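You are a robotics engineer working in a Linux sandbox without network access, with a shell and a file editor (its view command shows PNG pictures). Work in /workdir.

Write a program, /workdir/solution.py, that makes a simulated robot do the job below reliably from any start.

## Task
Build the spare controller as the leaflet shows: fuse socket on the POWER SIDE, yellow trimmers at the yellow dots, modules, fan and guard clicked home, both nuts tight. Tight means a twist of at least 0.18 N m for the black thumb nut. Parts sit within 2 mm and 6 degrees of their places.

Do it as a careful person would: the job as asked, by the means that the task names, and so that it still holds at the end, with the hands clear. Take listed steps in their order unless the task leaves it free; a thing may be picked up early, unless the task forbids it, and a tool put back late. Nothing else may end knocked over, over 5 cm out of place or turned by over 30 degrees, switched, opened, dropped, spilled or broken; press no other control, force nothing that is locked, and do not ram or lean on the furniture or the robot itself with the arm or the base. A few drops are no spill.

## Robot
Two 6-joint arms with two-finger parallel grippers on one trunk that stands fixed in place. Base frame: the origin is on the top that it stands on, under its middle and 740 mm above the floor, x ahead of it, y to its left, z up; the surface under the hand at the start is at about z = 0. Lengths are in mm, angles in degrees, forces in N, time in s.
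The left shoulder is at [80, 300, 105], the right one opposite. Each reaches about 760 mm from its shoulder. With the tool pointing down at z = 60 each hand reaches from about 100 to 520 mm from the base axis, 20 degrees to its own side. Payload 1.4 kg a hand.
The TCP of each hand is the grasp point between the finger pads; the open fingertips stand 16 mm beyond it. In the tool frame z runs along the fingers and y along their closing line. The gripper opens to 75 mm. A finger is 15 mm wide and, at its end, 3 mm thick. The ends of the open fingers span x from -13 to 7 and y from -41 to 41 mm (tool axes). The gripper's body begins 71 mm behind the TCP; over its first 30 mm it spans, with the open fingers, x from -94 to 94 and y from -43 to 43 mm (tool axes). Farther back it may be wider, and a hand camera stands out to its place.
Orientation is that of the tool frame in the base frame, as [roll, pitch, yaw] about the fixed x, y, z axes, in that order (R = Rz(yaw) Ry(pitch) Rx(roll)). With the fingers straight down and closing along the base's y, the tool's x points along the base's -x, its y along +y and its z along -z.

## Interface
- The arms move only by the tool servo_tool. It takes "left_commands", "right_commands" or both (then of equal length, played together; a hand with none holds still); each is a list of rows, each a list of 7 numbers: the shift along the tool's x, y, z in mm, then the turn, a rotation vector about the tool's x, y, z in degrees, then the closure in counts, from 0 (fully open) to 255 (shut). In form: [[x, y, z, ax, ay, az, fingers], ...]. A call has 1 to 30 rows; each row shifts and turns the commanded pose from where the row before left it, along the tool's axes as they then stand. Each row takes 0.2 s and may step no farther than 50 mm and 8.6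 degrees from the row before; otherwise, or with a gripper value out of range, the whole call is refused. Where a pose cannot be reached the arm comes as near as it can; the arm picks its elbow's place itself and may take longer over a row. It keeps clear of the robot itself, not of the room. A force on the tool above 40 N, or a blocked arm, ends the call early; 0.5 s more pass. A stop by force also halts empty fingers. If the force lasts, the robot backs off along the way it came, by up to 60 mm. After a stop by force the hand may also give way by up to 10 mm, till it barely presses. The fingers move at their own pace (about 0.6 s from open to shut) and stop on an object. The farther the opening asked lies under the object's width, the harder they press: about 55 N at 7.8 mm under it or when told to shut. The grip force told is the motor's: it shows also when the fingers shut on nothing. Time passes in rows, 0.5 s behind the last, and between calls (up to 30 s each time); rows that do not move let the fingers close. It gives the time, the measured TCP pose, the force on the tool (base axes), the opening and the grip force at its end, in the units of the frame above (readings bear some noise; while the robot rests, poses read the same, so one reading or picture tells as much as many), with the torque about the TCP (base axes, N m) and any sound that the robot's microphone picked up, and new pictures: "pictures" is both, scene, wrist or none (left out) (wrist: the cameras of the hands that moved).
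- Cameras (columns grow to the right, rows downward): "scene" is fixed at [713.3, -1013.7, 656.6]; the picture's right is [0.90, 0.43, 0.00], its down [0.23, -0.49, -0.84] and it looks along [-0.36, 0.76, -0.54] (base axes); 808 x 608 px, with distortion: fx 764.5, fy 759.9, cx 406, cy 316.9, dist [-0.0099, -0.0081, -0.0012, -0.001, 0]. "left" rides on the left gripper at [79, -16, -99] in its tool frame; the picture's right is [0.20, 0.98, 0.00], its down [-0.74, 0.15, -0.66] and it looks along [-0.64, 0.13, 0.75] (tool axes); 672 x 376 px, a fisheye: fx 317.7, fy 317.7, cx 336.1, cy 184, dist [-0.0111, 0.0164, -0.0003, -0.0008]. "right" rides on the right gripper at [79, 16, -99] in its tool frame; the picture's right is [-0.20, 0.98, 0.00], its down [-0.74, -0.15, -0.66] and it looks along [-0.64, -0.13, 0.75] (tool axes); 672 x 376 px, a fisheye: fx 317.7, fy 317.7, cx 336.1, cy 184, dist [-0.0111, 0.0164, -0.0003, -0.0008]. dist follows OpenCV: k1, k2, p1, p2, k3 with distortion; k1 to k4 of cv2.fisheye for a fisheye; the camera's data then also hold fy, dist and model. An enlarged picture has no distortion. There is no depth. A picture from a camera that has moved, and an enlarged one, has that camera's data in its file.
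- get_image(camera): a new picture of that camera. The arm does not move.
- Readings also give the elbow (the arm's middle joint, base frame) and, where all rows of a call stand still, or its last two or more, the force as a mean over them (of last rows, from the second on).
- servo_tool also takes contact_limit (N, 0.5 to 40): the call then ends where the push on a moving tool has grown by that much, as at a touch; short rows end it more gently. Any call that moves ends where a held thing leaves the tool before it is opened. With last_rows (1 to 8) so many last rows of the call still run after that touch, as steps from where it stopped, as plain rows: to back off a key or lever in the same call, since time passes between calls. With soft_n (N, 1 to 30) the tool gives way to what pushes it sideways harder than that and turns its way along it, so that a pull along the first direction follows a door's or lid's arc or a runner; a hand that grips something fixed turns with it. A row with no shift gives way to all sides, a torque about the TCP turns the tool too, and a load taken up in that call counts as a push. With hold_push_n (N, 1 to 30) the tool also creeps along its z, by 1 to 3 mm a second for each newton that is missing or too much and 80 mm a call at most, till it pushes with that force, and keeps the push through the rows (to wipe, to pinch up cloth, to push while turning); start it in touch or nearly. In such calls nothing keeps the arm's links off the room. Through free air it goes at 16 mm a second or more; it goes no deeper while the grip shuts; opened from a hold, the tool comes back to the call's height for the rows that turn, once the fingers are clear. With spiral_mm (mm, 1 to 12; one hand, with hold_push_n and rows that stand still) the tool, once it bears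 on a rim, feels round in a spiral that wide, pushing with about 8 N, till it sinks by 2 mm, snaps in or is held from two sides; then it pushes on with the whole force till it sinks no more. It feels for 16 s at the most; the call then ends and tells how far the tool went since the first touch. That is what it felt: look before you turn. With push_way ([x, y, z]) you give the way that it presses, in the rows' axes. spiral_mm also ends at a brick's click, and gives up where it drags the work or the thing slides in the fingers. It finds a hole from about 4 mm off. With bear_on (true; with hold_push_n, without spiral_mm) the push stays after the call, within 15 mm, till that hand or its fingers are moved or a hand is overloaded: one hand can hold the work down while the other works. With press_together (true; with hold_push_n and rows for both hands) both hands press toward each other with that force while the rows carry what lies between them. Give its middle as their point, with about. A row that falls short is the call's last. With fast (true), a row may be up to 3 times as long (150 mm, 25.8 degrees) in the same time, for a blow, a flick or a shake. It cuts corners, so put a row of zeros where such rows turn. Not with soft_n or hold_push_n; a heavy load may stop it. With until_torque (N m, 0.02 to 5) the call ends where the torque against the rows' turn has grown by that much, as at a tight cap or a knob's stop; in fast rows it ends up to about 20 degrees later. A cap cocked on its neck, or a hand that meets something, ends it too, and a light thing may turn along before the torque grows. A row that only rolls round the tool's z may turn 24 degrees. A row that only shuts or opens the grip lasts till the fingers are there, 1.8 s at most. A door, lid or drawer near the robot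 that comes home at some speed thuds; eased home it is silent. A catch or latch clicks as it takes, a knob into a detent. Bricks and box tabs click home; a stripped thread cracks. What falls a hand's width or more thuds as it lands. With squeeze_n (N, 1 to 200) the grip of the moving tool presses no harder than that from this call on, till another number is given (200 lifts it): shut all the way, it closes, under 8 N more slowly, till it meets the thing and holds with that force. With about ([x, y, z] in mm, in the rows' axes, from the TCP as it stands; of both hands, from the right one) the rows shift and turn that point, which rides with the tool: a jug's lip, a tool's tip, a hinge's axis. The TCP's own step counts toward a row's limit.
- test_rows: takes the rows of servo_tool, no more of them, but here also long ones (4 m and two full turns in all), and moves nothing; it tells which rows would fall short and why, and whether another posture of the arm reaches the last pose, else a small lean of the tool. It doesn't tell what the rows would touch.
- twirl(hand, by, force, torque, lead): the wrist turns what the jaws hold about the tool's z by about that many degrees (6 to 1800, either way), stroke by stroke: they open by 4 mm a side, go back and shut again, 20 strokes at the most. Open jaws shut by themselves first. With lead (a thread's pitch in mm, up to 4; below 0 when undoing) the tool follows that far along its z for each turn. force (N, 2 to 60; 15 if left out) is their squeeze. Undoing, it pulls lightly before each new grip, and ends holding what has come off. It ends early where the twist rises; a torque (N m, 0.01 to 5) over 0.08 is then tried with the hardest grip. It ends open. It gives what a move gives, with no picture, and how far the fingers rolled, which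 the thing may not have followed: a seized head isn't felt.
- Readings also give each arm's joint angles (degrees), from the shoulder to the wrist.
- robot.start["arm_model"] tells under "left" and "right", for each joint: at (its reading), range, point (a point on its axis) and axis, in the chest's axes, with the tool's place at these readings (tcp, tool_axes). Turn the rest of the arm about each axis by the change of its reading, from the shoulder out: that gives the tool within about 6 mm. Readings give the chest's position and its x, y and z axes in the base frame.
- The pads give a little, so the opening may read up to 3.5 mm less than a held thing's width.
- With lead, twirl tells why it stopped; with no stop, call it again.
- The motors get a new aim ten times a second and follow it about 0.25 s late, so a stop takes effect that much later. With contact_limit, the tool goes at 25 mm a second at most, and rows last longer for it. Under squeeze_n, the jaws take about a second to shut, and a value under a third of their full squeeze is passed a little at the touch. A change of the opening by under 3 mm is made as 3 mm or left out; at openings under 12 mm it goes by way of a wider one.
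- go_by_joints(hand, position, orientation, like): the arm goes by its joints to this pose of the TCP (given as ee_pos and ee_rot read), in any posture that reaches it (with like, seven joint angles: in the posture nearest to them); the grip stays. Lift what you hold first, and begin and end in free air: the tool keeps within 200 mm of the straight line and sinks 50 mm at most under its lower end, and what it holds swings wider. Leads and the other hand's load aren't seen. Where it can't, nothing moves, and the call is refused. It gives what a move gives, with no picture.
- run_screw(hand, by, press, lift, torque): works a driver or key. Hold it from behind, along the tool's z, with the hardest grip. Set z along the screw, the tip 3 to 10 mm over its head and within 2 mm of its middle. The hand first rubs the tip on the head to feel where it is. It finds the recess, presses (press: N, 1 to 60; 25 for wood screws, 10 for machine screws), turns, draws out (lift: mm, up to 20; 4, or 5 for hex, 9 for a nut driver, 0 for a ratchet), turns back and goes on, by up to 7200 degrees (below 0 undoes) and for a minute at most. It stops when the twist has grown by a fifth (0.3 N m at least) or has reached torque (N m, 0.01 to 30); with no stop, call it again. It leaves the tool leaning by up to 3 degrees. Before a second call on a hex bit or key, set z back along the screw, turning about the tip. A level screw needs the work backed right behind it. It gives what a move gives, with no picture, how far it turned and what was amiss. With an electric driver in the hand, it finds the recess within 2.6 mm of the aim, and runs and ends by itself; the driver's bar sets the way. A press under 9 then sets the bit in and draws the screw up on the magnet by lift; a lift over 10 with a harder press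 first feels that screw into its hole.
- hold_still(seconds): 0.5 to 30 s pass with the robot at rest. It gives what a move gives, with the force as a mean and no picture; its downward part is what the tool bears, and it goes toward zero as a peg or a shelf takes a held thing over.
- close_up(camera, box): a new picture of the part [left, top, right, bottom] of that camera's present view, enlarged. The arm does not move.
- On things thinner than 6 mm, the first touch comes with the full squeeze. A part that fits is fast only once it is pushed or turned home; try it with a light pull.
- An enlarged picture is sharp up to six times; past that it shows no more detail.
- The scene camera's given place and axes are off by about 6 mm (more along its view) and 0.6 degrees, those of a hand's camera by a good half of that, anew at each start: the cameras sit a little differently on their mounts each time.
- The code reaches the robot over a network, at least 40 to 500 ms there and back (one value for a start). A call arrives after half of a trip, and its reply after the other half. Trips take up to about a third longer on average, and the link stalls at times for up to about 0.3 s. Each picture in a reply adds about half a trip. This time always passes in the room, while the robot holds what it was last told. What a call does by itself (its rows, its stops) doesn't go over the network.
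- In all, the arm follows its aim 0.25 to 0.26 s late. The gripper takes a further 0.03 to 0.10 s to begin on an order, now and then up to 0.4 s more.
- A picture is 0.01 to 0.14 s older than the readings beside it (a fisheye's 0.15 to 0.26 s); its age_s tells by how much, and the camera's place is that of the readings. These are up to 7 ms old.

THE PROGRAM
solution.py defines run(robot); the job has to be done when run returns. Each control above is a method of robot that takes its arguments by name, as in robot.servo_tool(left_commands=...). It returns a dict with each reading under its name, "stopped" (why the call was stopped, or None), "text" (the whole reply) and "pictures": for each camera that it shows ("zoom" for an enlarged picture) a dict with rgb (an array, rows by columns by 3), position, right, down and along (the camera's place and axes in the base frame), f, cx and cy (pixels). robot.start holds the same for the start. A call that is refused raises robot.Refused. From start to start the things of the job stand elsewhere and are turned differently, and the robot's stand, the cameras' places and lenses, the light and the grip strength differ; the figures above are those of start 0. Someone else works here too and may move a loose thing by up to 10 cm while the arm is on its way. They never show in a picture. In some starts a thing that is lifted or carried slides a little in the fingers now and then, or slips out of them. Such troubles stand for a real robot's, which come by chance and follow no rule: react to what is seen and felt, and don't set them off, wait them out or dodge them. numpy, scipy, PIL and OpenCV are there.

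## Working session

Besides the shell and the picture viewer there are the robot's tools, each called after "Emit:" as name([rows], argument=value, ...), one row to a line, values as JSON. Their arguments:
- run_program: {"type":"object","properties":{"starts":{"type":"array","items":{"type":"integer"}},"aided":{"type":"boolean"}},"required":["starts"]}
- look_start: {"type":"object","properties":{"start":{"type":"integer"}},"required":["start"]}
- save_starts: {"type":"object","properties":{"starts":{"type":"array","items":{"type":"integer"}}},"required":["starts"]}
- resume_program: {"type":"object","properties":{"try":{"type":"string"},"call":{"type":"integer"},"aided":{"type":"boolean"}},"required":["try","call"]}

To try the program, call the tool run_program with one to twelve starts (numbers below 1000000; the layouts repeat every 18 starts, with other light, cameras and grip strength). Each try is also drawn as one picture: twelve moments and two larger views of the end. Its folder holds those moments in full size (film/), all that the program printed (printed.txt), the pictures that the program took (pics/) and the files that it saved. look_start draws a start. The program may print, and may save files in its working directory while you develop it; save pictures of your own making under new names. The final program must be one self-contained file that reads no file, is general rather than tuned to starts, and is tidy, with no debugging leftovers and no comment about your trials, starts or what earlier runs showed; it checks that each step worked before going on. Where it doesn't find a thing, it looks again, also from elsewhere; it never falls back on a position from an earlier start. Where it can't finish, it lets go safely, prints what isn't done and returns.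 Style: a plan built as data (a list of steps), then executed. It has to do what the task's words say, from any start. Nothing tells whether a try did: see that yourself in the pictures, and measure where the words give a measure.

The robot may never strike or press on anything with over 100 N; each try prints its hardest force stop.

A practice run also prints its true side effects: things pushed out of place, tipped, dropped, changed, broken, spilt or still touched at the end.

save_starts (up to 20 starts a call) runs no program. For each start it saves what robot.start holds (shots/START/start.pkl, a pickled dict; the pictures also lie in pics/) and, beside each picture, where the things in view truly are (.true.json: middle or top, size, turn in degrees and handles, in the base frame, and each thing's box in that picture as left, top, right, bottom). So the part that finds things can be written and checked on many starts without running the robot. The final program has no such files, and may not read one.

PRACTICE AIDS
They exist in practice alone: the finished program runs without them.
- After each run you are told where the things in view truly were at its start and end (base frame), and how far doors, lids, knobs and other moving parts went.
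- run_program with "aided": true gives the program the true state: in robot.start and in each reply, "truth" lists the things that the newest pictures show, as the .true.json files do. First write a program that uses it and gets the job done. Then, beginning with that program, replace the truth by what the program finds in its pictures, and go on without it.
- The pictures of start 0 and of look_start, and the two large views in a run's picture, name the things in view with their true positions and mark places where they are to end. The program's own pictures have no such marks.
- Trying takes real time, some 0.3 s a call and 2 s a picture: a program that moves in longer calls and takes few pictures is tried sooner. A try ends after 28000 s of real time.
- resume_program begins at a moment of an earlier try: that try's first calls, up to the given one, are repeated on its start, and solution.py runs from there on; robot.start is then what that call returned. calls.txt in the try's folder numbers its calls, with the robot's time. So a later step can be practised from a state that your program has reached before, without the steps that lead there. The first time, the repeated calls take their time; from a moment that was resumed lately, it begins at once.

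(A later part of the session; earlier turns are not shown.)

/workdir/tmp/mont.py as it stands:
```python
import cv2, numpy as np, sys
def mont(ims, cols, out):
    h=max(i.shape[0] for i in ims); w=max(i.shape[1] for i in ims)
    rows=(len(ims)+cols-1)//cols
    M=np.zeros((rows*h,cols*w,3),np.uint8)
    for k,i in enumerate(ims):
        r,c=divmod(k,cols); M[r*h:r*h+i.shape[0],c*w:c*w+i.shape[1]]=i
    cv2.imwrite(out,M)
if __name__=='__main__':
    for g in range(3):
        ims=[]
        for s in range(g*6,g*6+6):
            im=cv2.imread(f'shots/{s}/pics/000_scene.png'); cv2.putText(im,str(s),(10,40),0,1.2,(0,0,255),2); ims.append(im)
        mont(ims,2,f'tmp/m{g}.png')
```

View /workdir/tmp/m0.png

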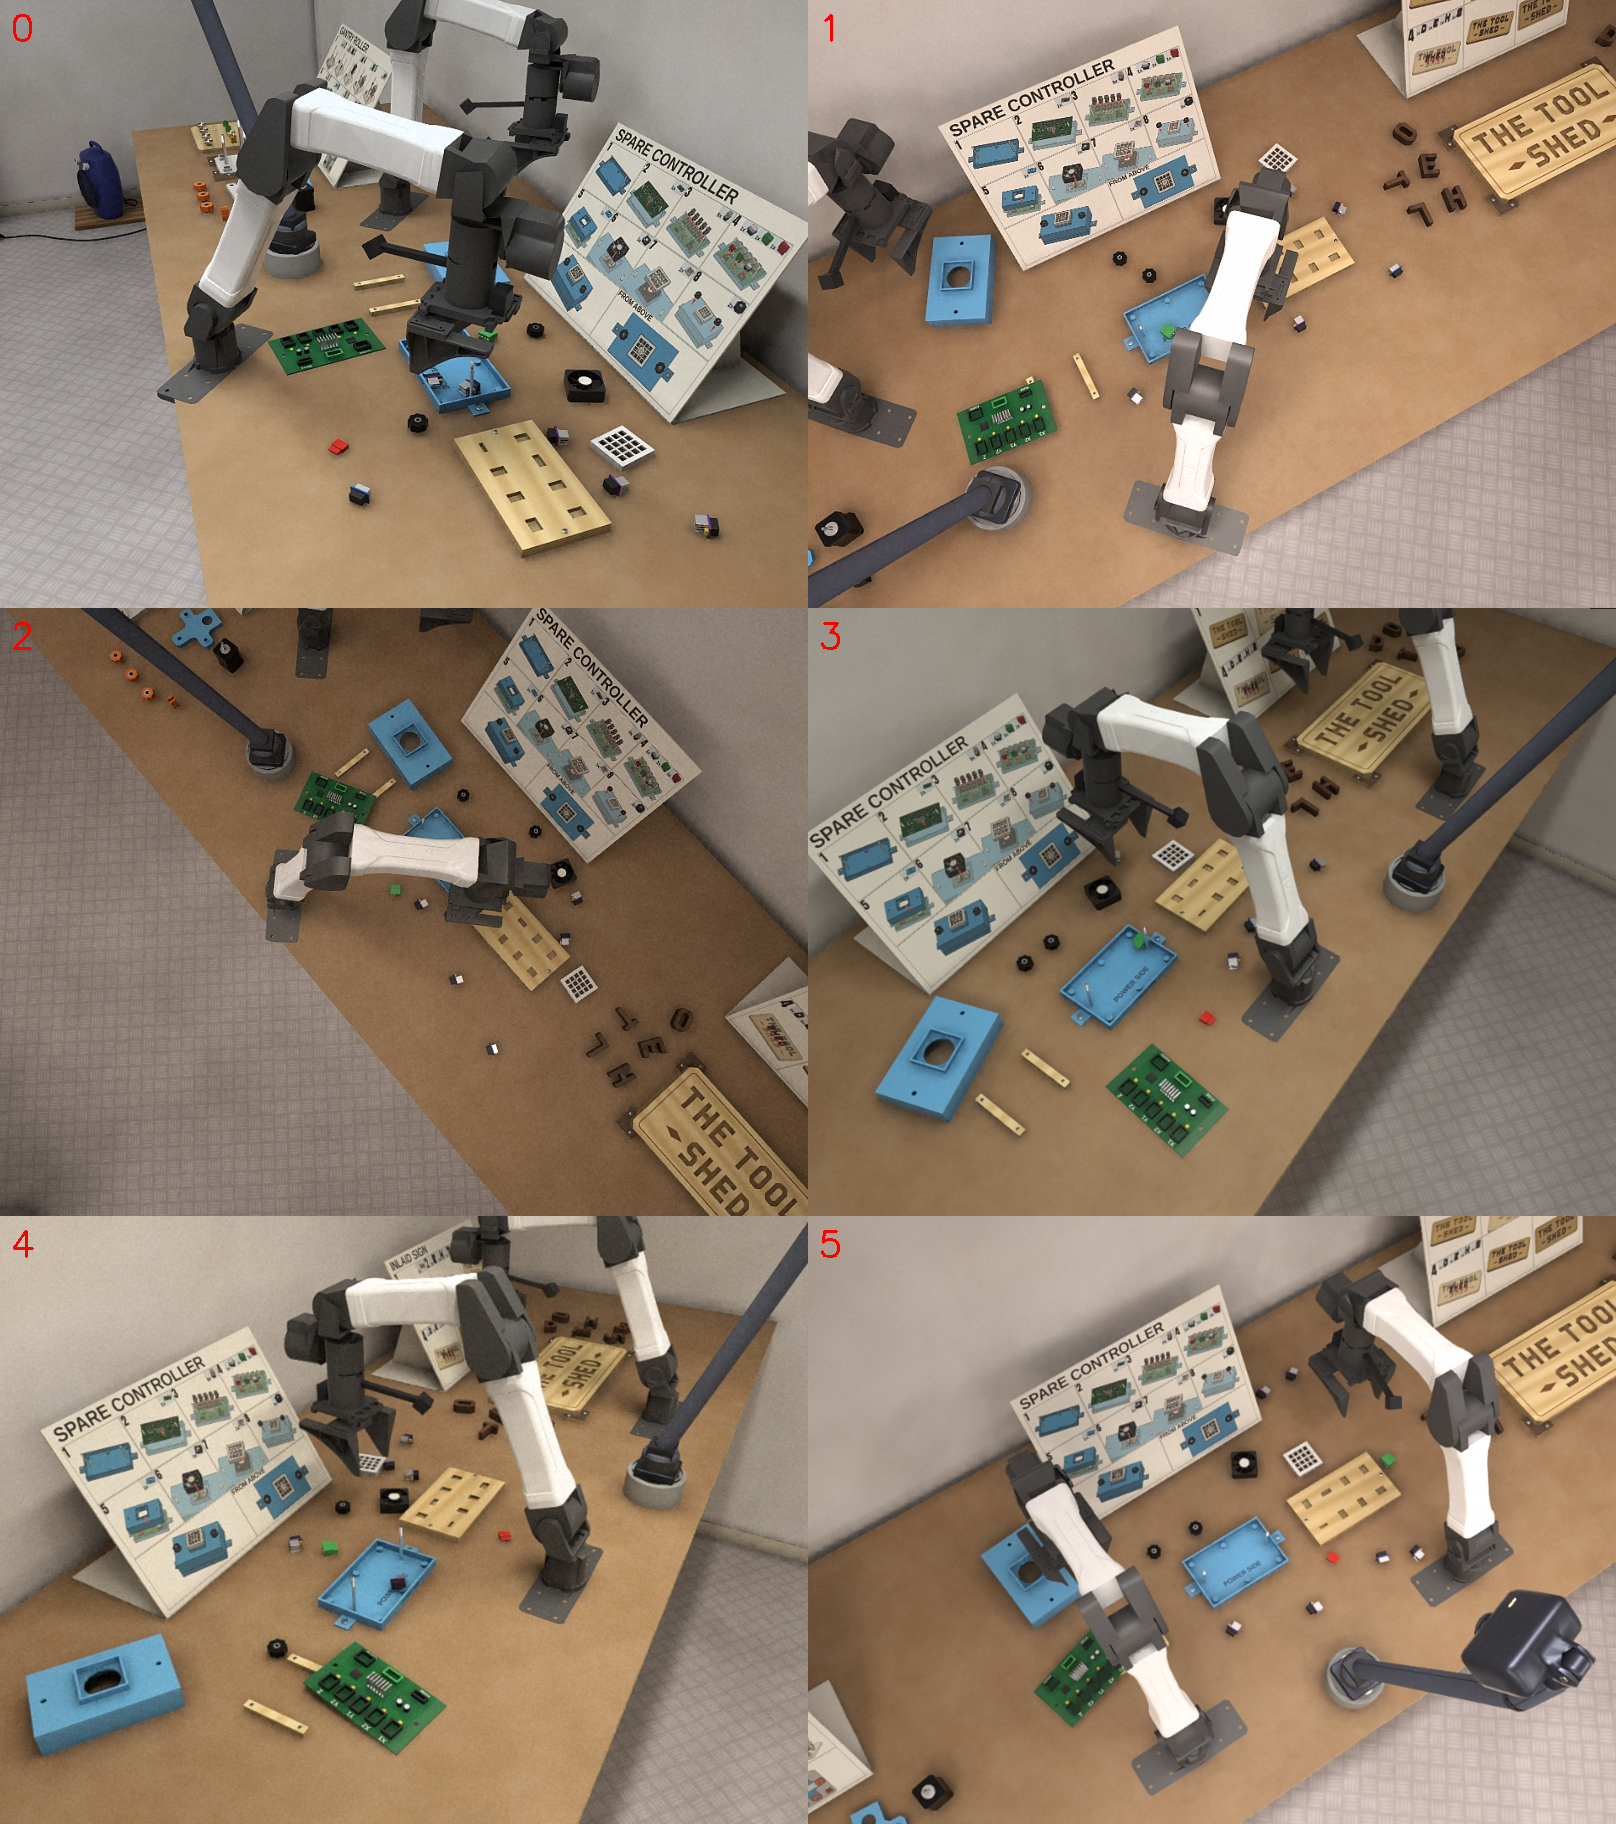

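View /workdir/tmp/m1.png

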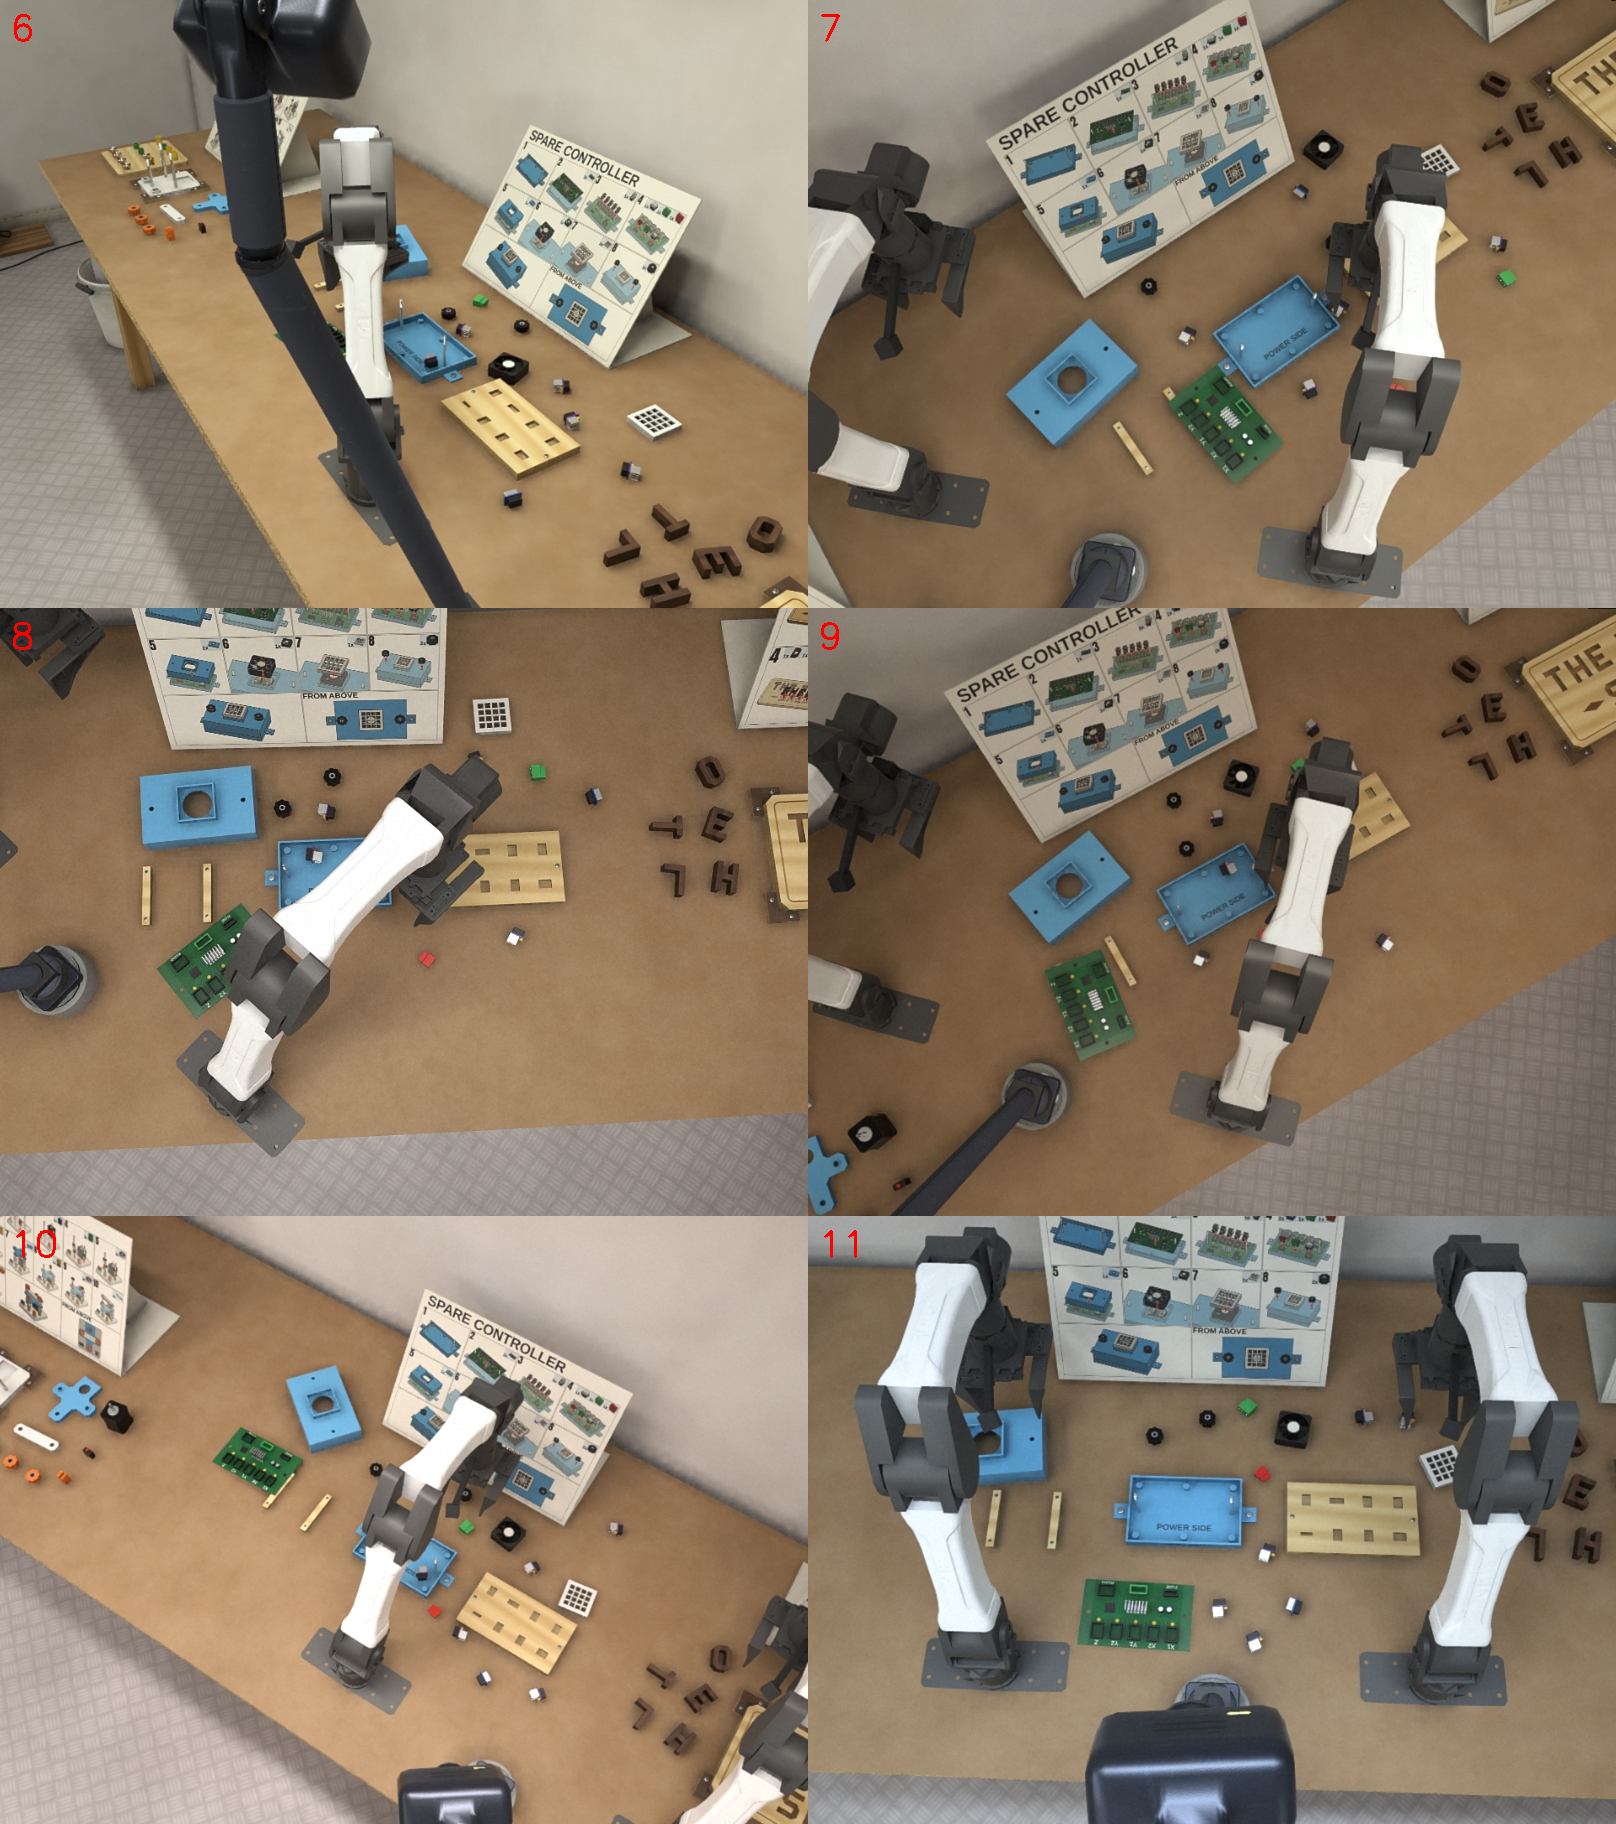

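View /workdir/tmp/m2.png

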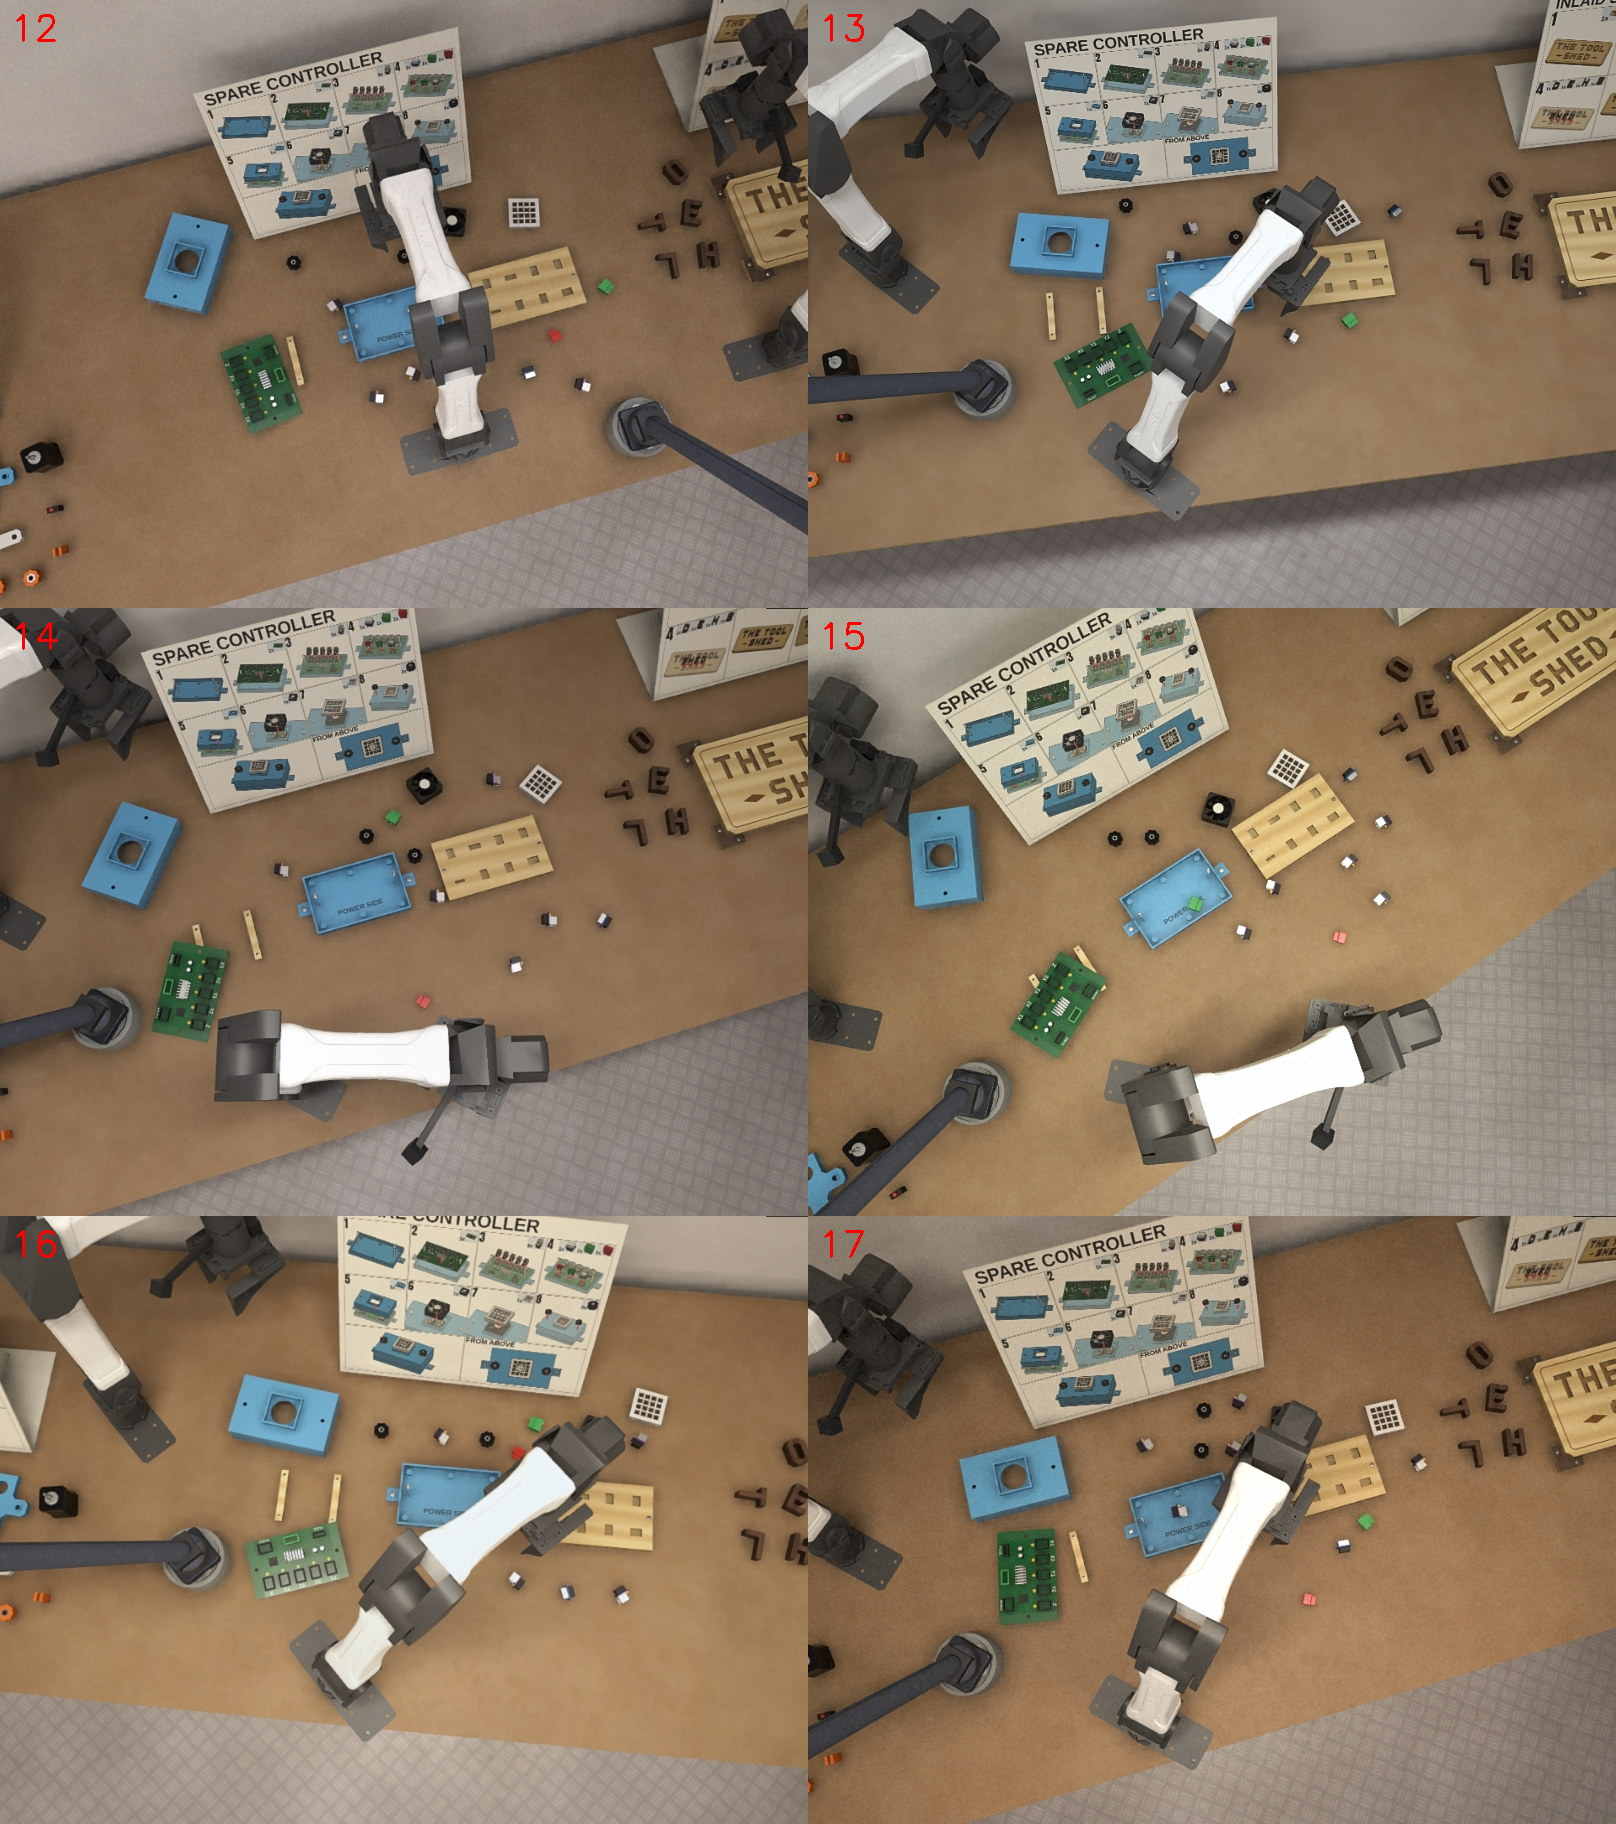

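```bash
cd /workdir; cat > solution.py <<'E'
import numpy as np, cv2
def run(robot):
    print(robot.start.keys())
    print(robot.start.get('truth'))
    def cu(name, box):
        r=robot.close_up(camera='scene', box=box)
        p=r['pictures']['zoom']
        print(name, {k:(v.shape if k=='rgb' else v) for k,v in p.items()}, r['text'])
    cu('leaf',[140,0,440,225])
    cu('l1',[160,40,290,135])
    cu('l2',[280,0,420,105])
    cu('l3',[170,100,310,205])
    cu('l4',[300,70,440,175])
    cu('board',[120,330,260,435])
    cu('base',[290,235,430,340])
    cu('fan',[350,150,490,255])
    cu('drv',[490,280,630,385])
    cu('hood',[60,195,200,300])
E
python3 - <<'E'
import json
for s in range(18):
    seen={}
    for c in ['scene','left','right']:
        for t in json.load(open(f'/workdir/shots/{s}/pics/000_{c}.true.json'))['things']:
            seen[(t['name'],tuple(t['centre']))]=t
    print('---',s, '; '.join(f"{t['name'].split()[-1]} {t['centre'][0]:.0f},{t['centre'][1]:.0f},{t['centre'][2]:.0f} y{t['yaw']:.0f} t{t['tilt']}" for k,t in sorted(seen.items()) if 'letter' not in t['name']))
E
```

```text
--- 0 fan 570,-146,10 y113 t0; nut 393,-315,8 y164 t0; nut 465,-36,8 y-20 t0; hood 299,84,23 y129 t0; board 185,-197,10 y51 t0; leaflet 611,45,133 y-45 t0; driver 378,-226,12 y-53 t94; driver 428,-218,12 y-117 t94; driver 565,-261,8 y27 t94; driver 651,-318,8 y49 t94; driver 757,-340,8 y-166 t94; module 385,-460,8 y175 t90; fuse 318,-395,4 y168 t90; motor -123,228,36 y55 t0; block 402,-76,7 y-18 t90; guard 644,-247,5 y147 t0
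--- 1 fan 622,-205,10 y105 t0; nut 451,-105,8 y85 t0; nut 468,-41,8 y-59 t0; hood 340,220,23 y20 t0; board 121,44,16 y129 t4; leaflet 611,45,133 y-45 t0; driver 229,-155,8 y-111 t94; driver 379,-267,8 y-31 t94; driver 438,-394,8 y47 t94; driver 691,-411,8 y-97 t94; driver 701,-306,8 y-30 t94; module 591,-540,8 y141 t90; fuse 522,-237,4 y-82 t90; block 357,-172,11 y-19 t90; guard 762,-269,5 y64 t0
--- 2 fan 635,-211,10 y-153 t0; nut 419,-53,8 y-29 t0; nut 577,-123,8 y17 t0; hood 296,50,23 y-52 t0; board 143,-91,16 y161 t4; leaflet 617,36,133 y-46 t0; driver 306,-196,8 y-9 t94; driver 345,-298,8 y34 t94; driver 429,-450,8 y23 t94; driver 651,-349,8 y-81 t94; driver 671,-261,8 y119 t94; module 511,-587,8 y111 t90; fuse 506,-180,4 y121 t90; block 290,-271,7 y2 t90; guard 682,-441,5 y-52 t0
--- 3 fan 432,337,10 y70 t0; nut 429,469,8 y171 t0; nut 433,526,8 y-2 t0; hood 404,720,23 y-71 t0; board 105,568,10 y-6 t0; driver 164,317,8 y135 t94; driver 165,52,8 y-112 t94; driver 445,112,8 y-136 t94; driver 479,258,8 y-130 t94; module 182,239,8 y-28 t90; fuse 134,428,4 y90 t90; board 295,-400,9 y-90 t0; block 309,381,16 y76 t90; guard 389,193,5 y84 t0
--- 4 fan 381,252,10 y121 t0; nut 342,636,8 y79 t0; nut 448,310,8 y-173 t0; hood 478,805,23 y-124 t0; board 188,641,17 y-11 t5; driver 266,443,14 y-23 t101; driver 395,161,8 y31 t94; driver 451,149,8 y-44 t94; driver 459,431,8 y134 t94; driver 468,49,8 y97 t94; fuse 177,248,4 y36 t90; board 295,-400,9 y-90 t0; block 406,415,7 y132 t90; guard 489,165,5 y-79 t0
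--- 5 fan 453,-76,10 y-30 t0; nut 392,74,8 y-78 t0; nut 395,165,8 y166 t0; hood 475,376,23 y6 t0; board 264,391,16 y106 t4; driver 126,-244,8 y-168 t94; driver 145,-20,8 y-90 t94; driver 192,124,8 y-67 t94; driver 570,-200,8 y-74 t94; driver 574,-273,8 y-57 t94; module 153,-183,8 y-106 t90; fuse 204,-108,4 y108 t90; block 309,-318,7 y-177 t90; guard 402,-179,5 y89 t0
--- 6 fan 376,419,10 y-69 t0; nut 389,613,8 y41 t0; nut 474,510,8 y98 t0; hood 414,862,23 y74 t0; board 159,655,10 y-82 t0; leaflet 599,-300,133 y-90 t0; driver 280,500,12 y84 t94; driver 373,139,8 y-50 t94; driver 378,264,8 y-99 t94; driver 383,555,8 y-51 t94; driver 419,338,8 y144 t94; module 205,180,8 y169 t90; fuse 104,430,4 y59 t90; board 295,-300,9 y-90 t0; block 465,621,7 y-151 t90; guard 478,200,5 y88 t0
--- 7 fan 717,-217,10 y-34 t0; nut 427,28,8 y82 t0; nut 548,-252,8 y169 t0; hood 255,108,23 y-36 t0; board 232,-125,17 y49 t5; leaflet 611,45,133 y-45 t0; driver 301,-241,8 y32 t94; driver 357,-47,8 y162 t94; driver 416,-381,8 y-131 t94; driver 437,-274,8 y153 t94; driver 586,-513,8 y84 t94; module 632,-188,8 y-122 t90; fuse 321,-370,4 y-21 t90; block 529,-529,7 y-142 t90; guard 719,-406,5 y-142 t0
--- 8 fan 580,-218,10 y136 t0; nut 407,-52,8 y1 t0; nut 495,-73,8 y8 t0; hood 323,38,23 y-42 t0; board 176,-143,10 y172 t0; leaflet 577,59,133 y-46 t0; driver 386,-138,12 y-54 t94; driver 448,-104,8 y122 t94; driver 495,-444,8 y-164 t94; driver 502,-249,8 y70 t94; driver 665,-216,8 y-120 t94; module 742,-390,8 y60 t90; fuse 382,-368,4 y6 t90; block 715,-301,7 y-134 t90; guard 739,-186,5 y-134 t0
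--- 9 fan 592,-168,10 y176 t0; nut 447,-113,8 y-134 t0; nut 524,-69,8 y89 t0; hood 330,50,23 y-34 t0; board 159,-36,18 y39 t10; leaflet 611,45,133 y-45 t0; driver 275,-187,8 y172 t94; driver 380,-466,8 y-111 t94; driver 432,-187,12 y-52 t94; driver 512,-147,8 y26 t94; driver 713,-262,8 y55 t94; module 570,-276,8 y-124 t90; fuse 338,-276,4 y113 t90; block 639,-260,7 y146 t90; guard 660,-321,5 y-57 t0
--- 10 fan 436,207,10 y172 t0; nut 416,496,8 y-156 t0; nut 464,320,8 y21 t0; hood 472,662,23 y-127 t0; board 306,707,15 y91 t4; driver 195,7,8 y140 t94; driver 218,181,8 y-75 t94; driver 277,300,12 y39 t94; driver 401,134,8 y149 t94; driver 559,39,8 y113 t94; module 168,101,8 y58 t90; fuse 230,242,4 y-11 t90; block 406,281,7 y169 t90; guard 393,34,5 y98 t0
--- 11 fan 436,-109,10 y170 t0; nut 418,102,8 y-90 t0; nut 451,23,8 y155 t0; hood 385,349,23 y-83 t0; board 138,111,10 y88 t0; driver 103,-56,8 y-154 t94; driver 149,-6,8 y-174 t94; driver 234,-72,8 y163 t94; driver 460,-285,8 y175 t94; driver 463,-218,8 y-82 t94; module 155,-110,8 y161 t90; fuse 361,-64,4 y137 t90; block 475,-39,7 y-132 t90; guard 382,-337,5 y111 t0
--- 12 fan 449,199,10 y-21 t0; nut 409,302,8 y114 t0; nut 452,499,8 y-2 t0; hood 499,682,23 y-29 t0; board 252,606,18 y7 t8; driver 96,64,8 y-122 t94; driver 173,418,8 y-108 t94; driver 195,345,8 y52 t94; driver 302,310,12 y105 t94; driver 353,446,8 y108 t94; module 143,148,8 y-89 t90; fuse 194,82,4 y-74 t90; block 254,-35,7 y125 t90; guard 431,65,5 y-15 t0
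--- 13 fan 590,-177,10 y-115 t0; nut 425,36,8 y66 t0; nut 498,-166,8 y-4 t0; hood 286,74,23 y123 t0; board 163,-128,10 y-23 t0; leaflet 581,73,133 y-45 t0; driver 262,-328,8 y152 t94; driver 290,-276,8 y135 t94; driver 397,-99,8 y125 t94; driver 408,-359,8 y-81 t94; driver 462,-86,8 y-32 t94; module 724,-370,8 y-13 t90; fuse 488,-328,19 y-45 t0; block 493,-426,7 y164 t90; guard 650,-296,5 y-22 t0
--- 14 fan 621,-259,10 y63 t0; nut 486,-215,8 y41 t0; nut 494,-307,8 y121 t0; hood 260,125,23 y-171 t0; board 103,-90,17 y-162 t5; leaflet 611,-26,133 y-45 t0; driver 362,-113,8 y-66 t94; driver 403,-551,8 y-137 t94; driver 448,-376,8 y-61 t94; driver 501,-565,8 y-64 t94; driver 694,-363,8 y-62 t94; module 543,-650,8 y176 t90; fuse 273,-441,4 y-2 t90; block 542,-238,7 y-94 t90; guard 725,-443,5 y79 t0
--- 15 fan 559,-292,10 y-97 t0; nut 470,-123,8 y57 t0; nut 486,-187,8 y75 t0; hood 377,158,23 y-160 t0; board 166,-94,20 y-20 t0; leaflet 644,-62,133 y-47 t0; driver 348,-378,8 y84 t94; driver 438,-413,8 y84 t94; driver 455,-605,8 y144 t94; driver 511,-538,8 y147 t94; driver 593,-585,8 y130 t94; module 670,-512,8 y-37 t90; fuse 374,-543,4 y-4 t90; block 381,-286,11 y170 t90; guard 660,-401,5 y-22 t0
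--- 16 fan 651,-252,10 y22 t0; nut 375,-14,8 y27 t0; nut 504,-142,8 y101 t0; hood 264,109,23 y-53 t0; board 124,-101,15 y154 t4; leaflet 606,34,133 y-47 t0; driver 378,-359,8 y102 t94; driver 398,-245,14 y114 t104; driver 449,-88,8 y-73 t94; driver 496,-485,8 y-99 t94; driver 702,-310,8 y20 t94; module 430,-426,8 y-116 t90; fuse 529,-194,4 y109 t90; block 587,-174,7 y27 t90; guard 759,-276,5 y-57 t0
--- 17 fan 614,-252,10 y-158 t0; nut 499,-150,8 y140 t0; nut 566,-118,8 y113 t0; hood 301,100,23 y-46 t0; board 168,-2,20 y-146 t0; leaflet 611,45,133 y-45 t0; driver 387,-169,12 y-47 t94; driver 462,-58,8 y-29 t94; driver 529,-195,8 y-3 t94; driver 611,-163,8 y2 t94; driver 663,-490,8 y-113 t94; module 467,-442,8 y129 t90; fuse 360,-433,4 y-163 t90; block 524,-456,7 y-110 t90; guard 707,-401,5 y132 t0
```

Emit:
run_program(starts=[14], aided=true)

```text
start 14: the program ran to its end; ended at 5 s after 10 calls; force stops 0; side effects: none; picture: runs/003_start14/film.png
truly, at the start (base frame, mm): circuit board middle [103.0, -90.0, 17.0], turned -162.0 degrees; blue hood middle [260.0, 125.0, 23.0], turned -171.0 degrees; motor driver middle [362.0, -113.0, 8.0], turned -66.0 degrees; motor driver middle [501.0, -565.0, 8.0], turned -64.0 degrees; motor driver middle [403.0, -551.0, 8.0], turned -137.0 degrees; motor driver middle [448.0, -376.0, 8.0], turned -61.0 degrees; motor driver middle [694.0, -363.0, 8.0], turned -62.0 degrees; red fuse middle [273.0, -441.0, 4.0], turned -2.0 degrees; terminal block middle [542.0, -238.0, 7.0], turned -94.0 degrees; radio module middle [543.0, -650.0, 8.0], turned 176.0 degrees; black fan middle [621.0, -259.0, 10.0], turned 63.0 degrees; white fan guard middle [725.0, -443.0, 5.0], turned 79.0 degrees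; black thumb nut middle [486.0, -215.0, 8.0], turned 41.0 degrees; black thumb nut middle [494.0, -307.0, 8.0], turned 121.0 degrees; leaflet middle [611.0, -26.0, 133.0], turned -45.0 degrees
truly, at the end (base frame, mm): circuit board middle [103.0, -90.0, 17.0], turned -162.0 degrees; blue hood middle [260.0, 125.0, 23.0], turned -171.0 degrees; motor driver middle [362.0, -113.0, 8.0], turned -66.0 degrees; motor driver middle [501.0, -565.0, 8.0], turned -64.0 degrees; motor driver middle [403.0, -551.0, 8.0], turned -137.0 degrees; motor driver middle [448.0, -376.0, 8.0], turned -61.0 degrees; motor driver middle [694.0, -363.0, 8.0], turned -62.0 degrees; red fuse middle [273.0, -441.0, 4.0], turned -2.0 degrees; terminal block middle [542.0, -238.0, 7.0], turned -94.0 degrees; radio module middle [543.0, -650.0, 8.0], turned 176.0 degrees; black fan middle [621.0, -259.0, 10.0], turned 63.0 degrees; white fan guard middle [725.0, -443.0, 5.0], turned 79.0 degrees; black thumb nut middle [486.0, -215.0, 8.0], turned 41.0 degrees; black thumb nut middle [494.0, -307.0, 8.0], turned 121.0 degrees; leaflet middle [611.0, -26.0, 133.0], turned -45.0 degrees
es; it has an f, cx and cy of its own
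l2 {'position': array([ 113.5, -491.7, 1144.1]), 'right': array([ 0.4682, -0.8836,  0.    ]), 'down': array([-0.8524, -0.4517, -0.2634]), 'along': array([ 0.2327,  0.1233, -0.9647]), 'f': 3949.3, 'cx': 725.3, 'cy': 1834.3, 'age_s': 0.092, 'rgb': (609, 808, 3)} 5.75 times; it has an f, cx and cy of its own
l3 {'position': array([ 113.5, -491.7, 1144.1]), 'right': array([ 0.4682, -0.8836,  0.    ]), 'down': array([-0.8524, -0.4517, -0.2634]), 'along': array([ 0.2327,  0.1233, -0.9647]), 'f': 3958.7, 'cx': 1360.5, 'cy': 1257.7, 'age_s': 0.059, 'rgb': (609, 808, 3)} 5.76 times; it has an f, cx and cy of its own
l4 {'position': array([ 113.5, -491.7, 1144.1]), 'right': array([ 0.4682, -0.8836,  0.    ]), 'down': array([-0.8524, -0.4517, -0.2634]), 'along': array([ 0.2327,  0.1233, -0.9647]), 'f': 3955.5, 'cx': 610.9, 'cy': 1430.6, 'age_s': 0.046, 'rgb': (609, 808, 3)} 5.76 times; it has an f, cx and cy of its own
board {'position': array([ 113.5, -491.7, 1144.1]), 'right': array([ 0.4682, -0.8836,  0.    ]), 'down': array([-0.8524, -0.4517, -0.2634]), 'along': array([ 0.2327,  0.1233, -0.9647]), 'f': 3949.3, 'cx': 1646.6, 'cy': -76.2, 'age_s': 0.093, 'rgb': (609, 808, 3)} 5.75 times; it has an f, cx and cy of its own
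base {'position': array([ 113.5, -491.7, 1144.1]), 'right': array([ 0.4682, -0.8836,  0.    ]), 'down': array([-0.8524, -0.4517, -0.2634]), 'along': array([ 0.2327,  0.1233, -0.9647]), 'f': 3961.8, 'cx': 669.1, 'cy': 474.8, 'age_s': 0.073, 'rgb': (609, 808, 3)} 5.77 times; it has an f, cx and cy of its own
fan {'position': array([ 113.5, -491.7, 1144.1]), 'right': array([ 0.4682, -0.8836,  0.    ]), 'down': array([-0.8524, -0.4517, -0.2634]), 'along': array([ 0.2327,  0.1233, -0.9647]), 'f': 3961.8, 'cx': 322.6, 'cy': 968.2, 'age_s': 0.09, 'rgb': (609, 808, 3)} 5.77 times; it has an f, cx and cy of its own
drv {'position': array([ 113.5, -491.7, 1144.1]), 'right': array([ 0.4682, -0.8836,  0.    ]), 'down': array([-0.8524, -0.4517, -0.2634]), 'along': array([ 0.2327,  0.1233, -0.9647]), 'f': 3951.3, 'cx': -483.5, 'cy': 213.5, 'age_s': 0.06, 'rgb': (609, 808, 3)} 5.75 times; it has an f, cx and cy of its own
hood {'position': array([ 113.5, -491.7, 1144.1]), 'right': array([ 0.4682, -0.8836,  0.    ]), 'down': array([-0.8524, -0.4517, -0.2634]), 'along': array([ 0.2327,  0.1233, -0.9647]), 'f': 3948.9, 'cx': 1991.8, 'cy': 705.4, 'age_s': 0.104, 'rgb': (609, 808, 3)} 5.75 times; it has an f, cx and cy of its own
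```

```bash
cd /workdir; ls -R runs/003_start14 | head -60; head -c 1500 runs/003_start14/printed.txt; cat runs/003_start14/calls.txt; cat > tmp/mm.py <<'E'
import sys,cv2
sys.path.insert(0,'/workdir/tmp')
from mont import mont
out=sys.argv[1]; cols=int(sys.argv[2]); 
sc=1.0; fs=sys.argv[3:]
if fs[0].startswith('x'): sc=float(fs[0][1:]); fs=fs[1:]
ims=[]
for f in fs:
    im=cv2.imread(f)
    if sc!=1: im=cv2.resize(im,None,fx=sc,fy=sc,interpolation=cv2.INTER_AREA if sc<1 else cv2.INTER_CUBIC)
    cv2.putText(im,f.split('/')[-1][:-4],(4,16),0,0.55,(0,0,255),1); ims.append(im)
mont(ims,cols,out)
E
cd runs/003_start14/pics; python3 /workdir/tmp/mm.py /workdir/tmp/a.png 2 00[2-5]*.png;  python3 /workdir/tmp/mm.py /workdir/tmp/b.png 2 00[6-9]*.png
```

```text
runs/003_start14:
calls.txt
film
film.png
pics
printed.txt
solution.py

runs/003_start14/film:
00_0s.png
01_0s.png
02_0s.png
03_5s.png
04_5s.png
05_5s.png
06_5s.png
07_5s.png
08_5s.png
09_5s.png
10_5s.png
11_5s.png

runs/003_start14/pics:
000_left.json
000_left.png
000_right.json
000_right.png
000_scene.json
000_scene.png
001_zoom.json
001_zoom.png
002_zoom.json
002_zoom.png
003_zoom.json
003_zoom.png
004_zoom.json
004_zoom.png
005_zoom.json
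005_zoom.png
006_zoom.json
006_zoom.png
007_zoom.json
007_zoom.png
008_zoom.json
008_zoom.png
009_zoom.json
009_zoom.png
010_zoom.json
010_zoom.png
dict_keys(['stopped', 'text', 'time_s', 'left_ee_pos', 'left_ee_rot', 'left_ft_force', 'left_moment', 'left_gripper_width', 'left_finger_force', 'left_joint angles', 'left_elbow', 'right_ee_pos', 'right_ee_rot', 'right_ft_force', 'right_moment', 'right_gripper_width', 'right_finger_force', 'right_joint angles', 'right_elbow', 'chest position', 'chest axes', 'truth', 'pictures', 'arm_model'])
[{'name': 'circuit board', 'centre': [103.0, -90.0, 17.0], 'size': [156.0, 96.0, 20.0], 'yaw': -162.0, 'tilt': 5, 'foot_top_z': [0.0, 34.0]}, {'name': 'blue hood', 'centre': [260.0, 125.0, 23.0], 'size': [166.0, 106.0, 45.0], 'yaw': -171.0, 'tilt': 0, 'foot_top_z': [0.0, 45.0]}, {'name': 'motor driver', 'centre': [362.0, -113.0, 8.0], 'size': [16.0, 22.0, 24.0], 'yaw': -66.0, 'tilt': 94, 'foot_top_z': [-1.0, 17.0]}, {'name': 'motor driver', 'centre': [501.0, -565.0, 8.0], 'size': [16.0, 22.0, 24.0], 'yaw': -64.0, 'tilt': 94, 'foot_top_z': [-1.0, 17.0]}, {'name': 'motor driver', 'centre': [403.0, -551.0, 8.0], 'size': [16.0, 22.0, 24.0], 'yaw': -137.0, 'tilt': 94, 'foot_top_z': [-1.0, 17.0]}, {'name': 'motor driver', 'centre': [448.0, -376.0, 8.0], 'size': [16.0, 22.0, 24.0], 'yaw': -61.0, 'tilt': 94, 'foot_top_z': [-1.0, 17.0]}, {'name': 'motor driver', 'centre': [694.0, -363.0, 8.0], 'size': [16.0, 22.0, 24.0], 'yaw': -62.0, 'tilt': 94, 'foot_top_z': [-1.0, 17.0]}, {'name': 'red fuse', 'centre': [273.0, -441.0, 4.0], 'size': [19.0, 7.0, 21.0], 'yaw': -2.0, 'tilt': 90, 'foot_top_z': [0.0,1 0.2 s close_up
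2 0.7 s close_up
3 1.3 s close_up
4 1.8 s close_up
5 2.4 s close_up
6 2.9 s close_up
7 3.5 s close_up
8 4.1 s close_up
9 4.6 s close_up
10 5.2 s close_up
```

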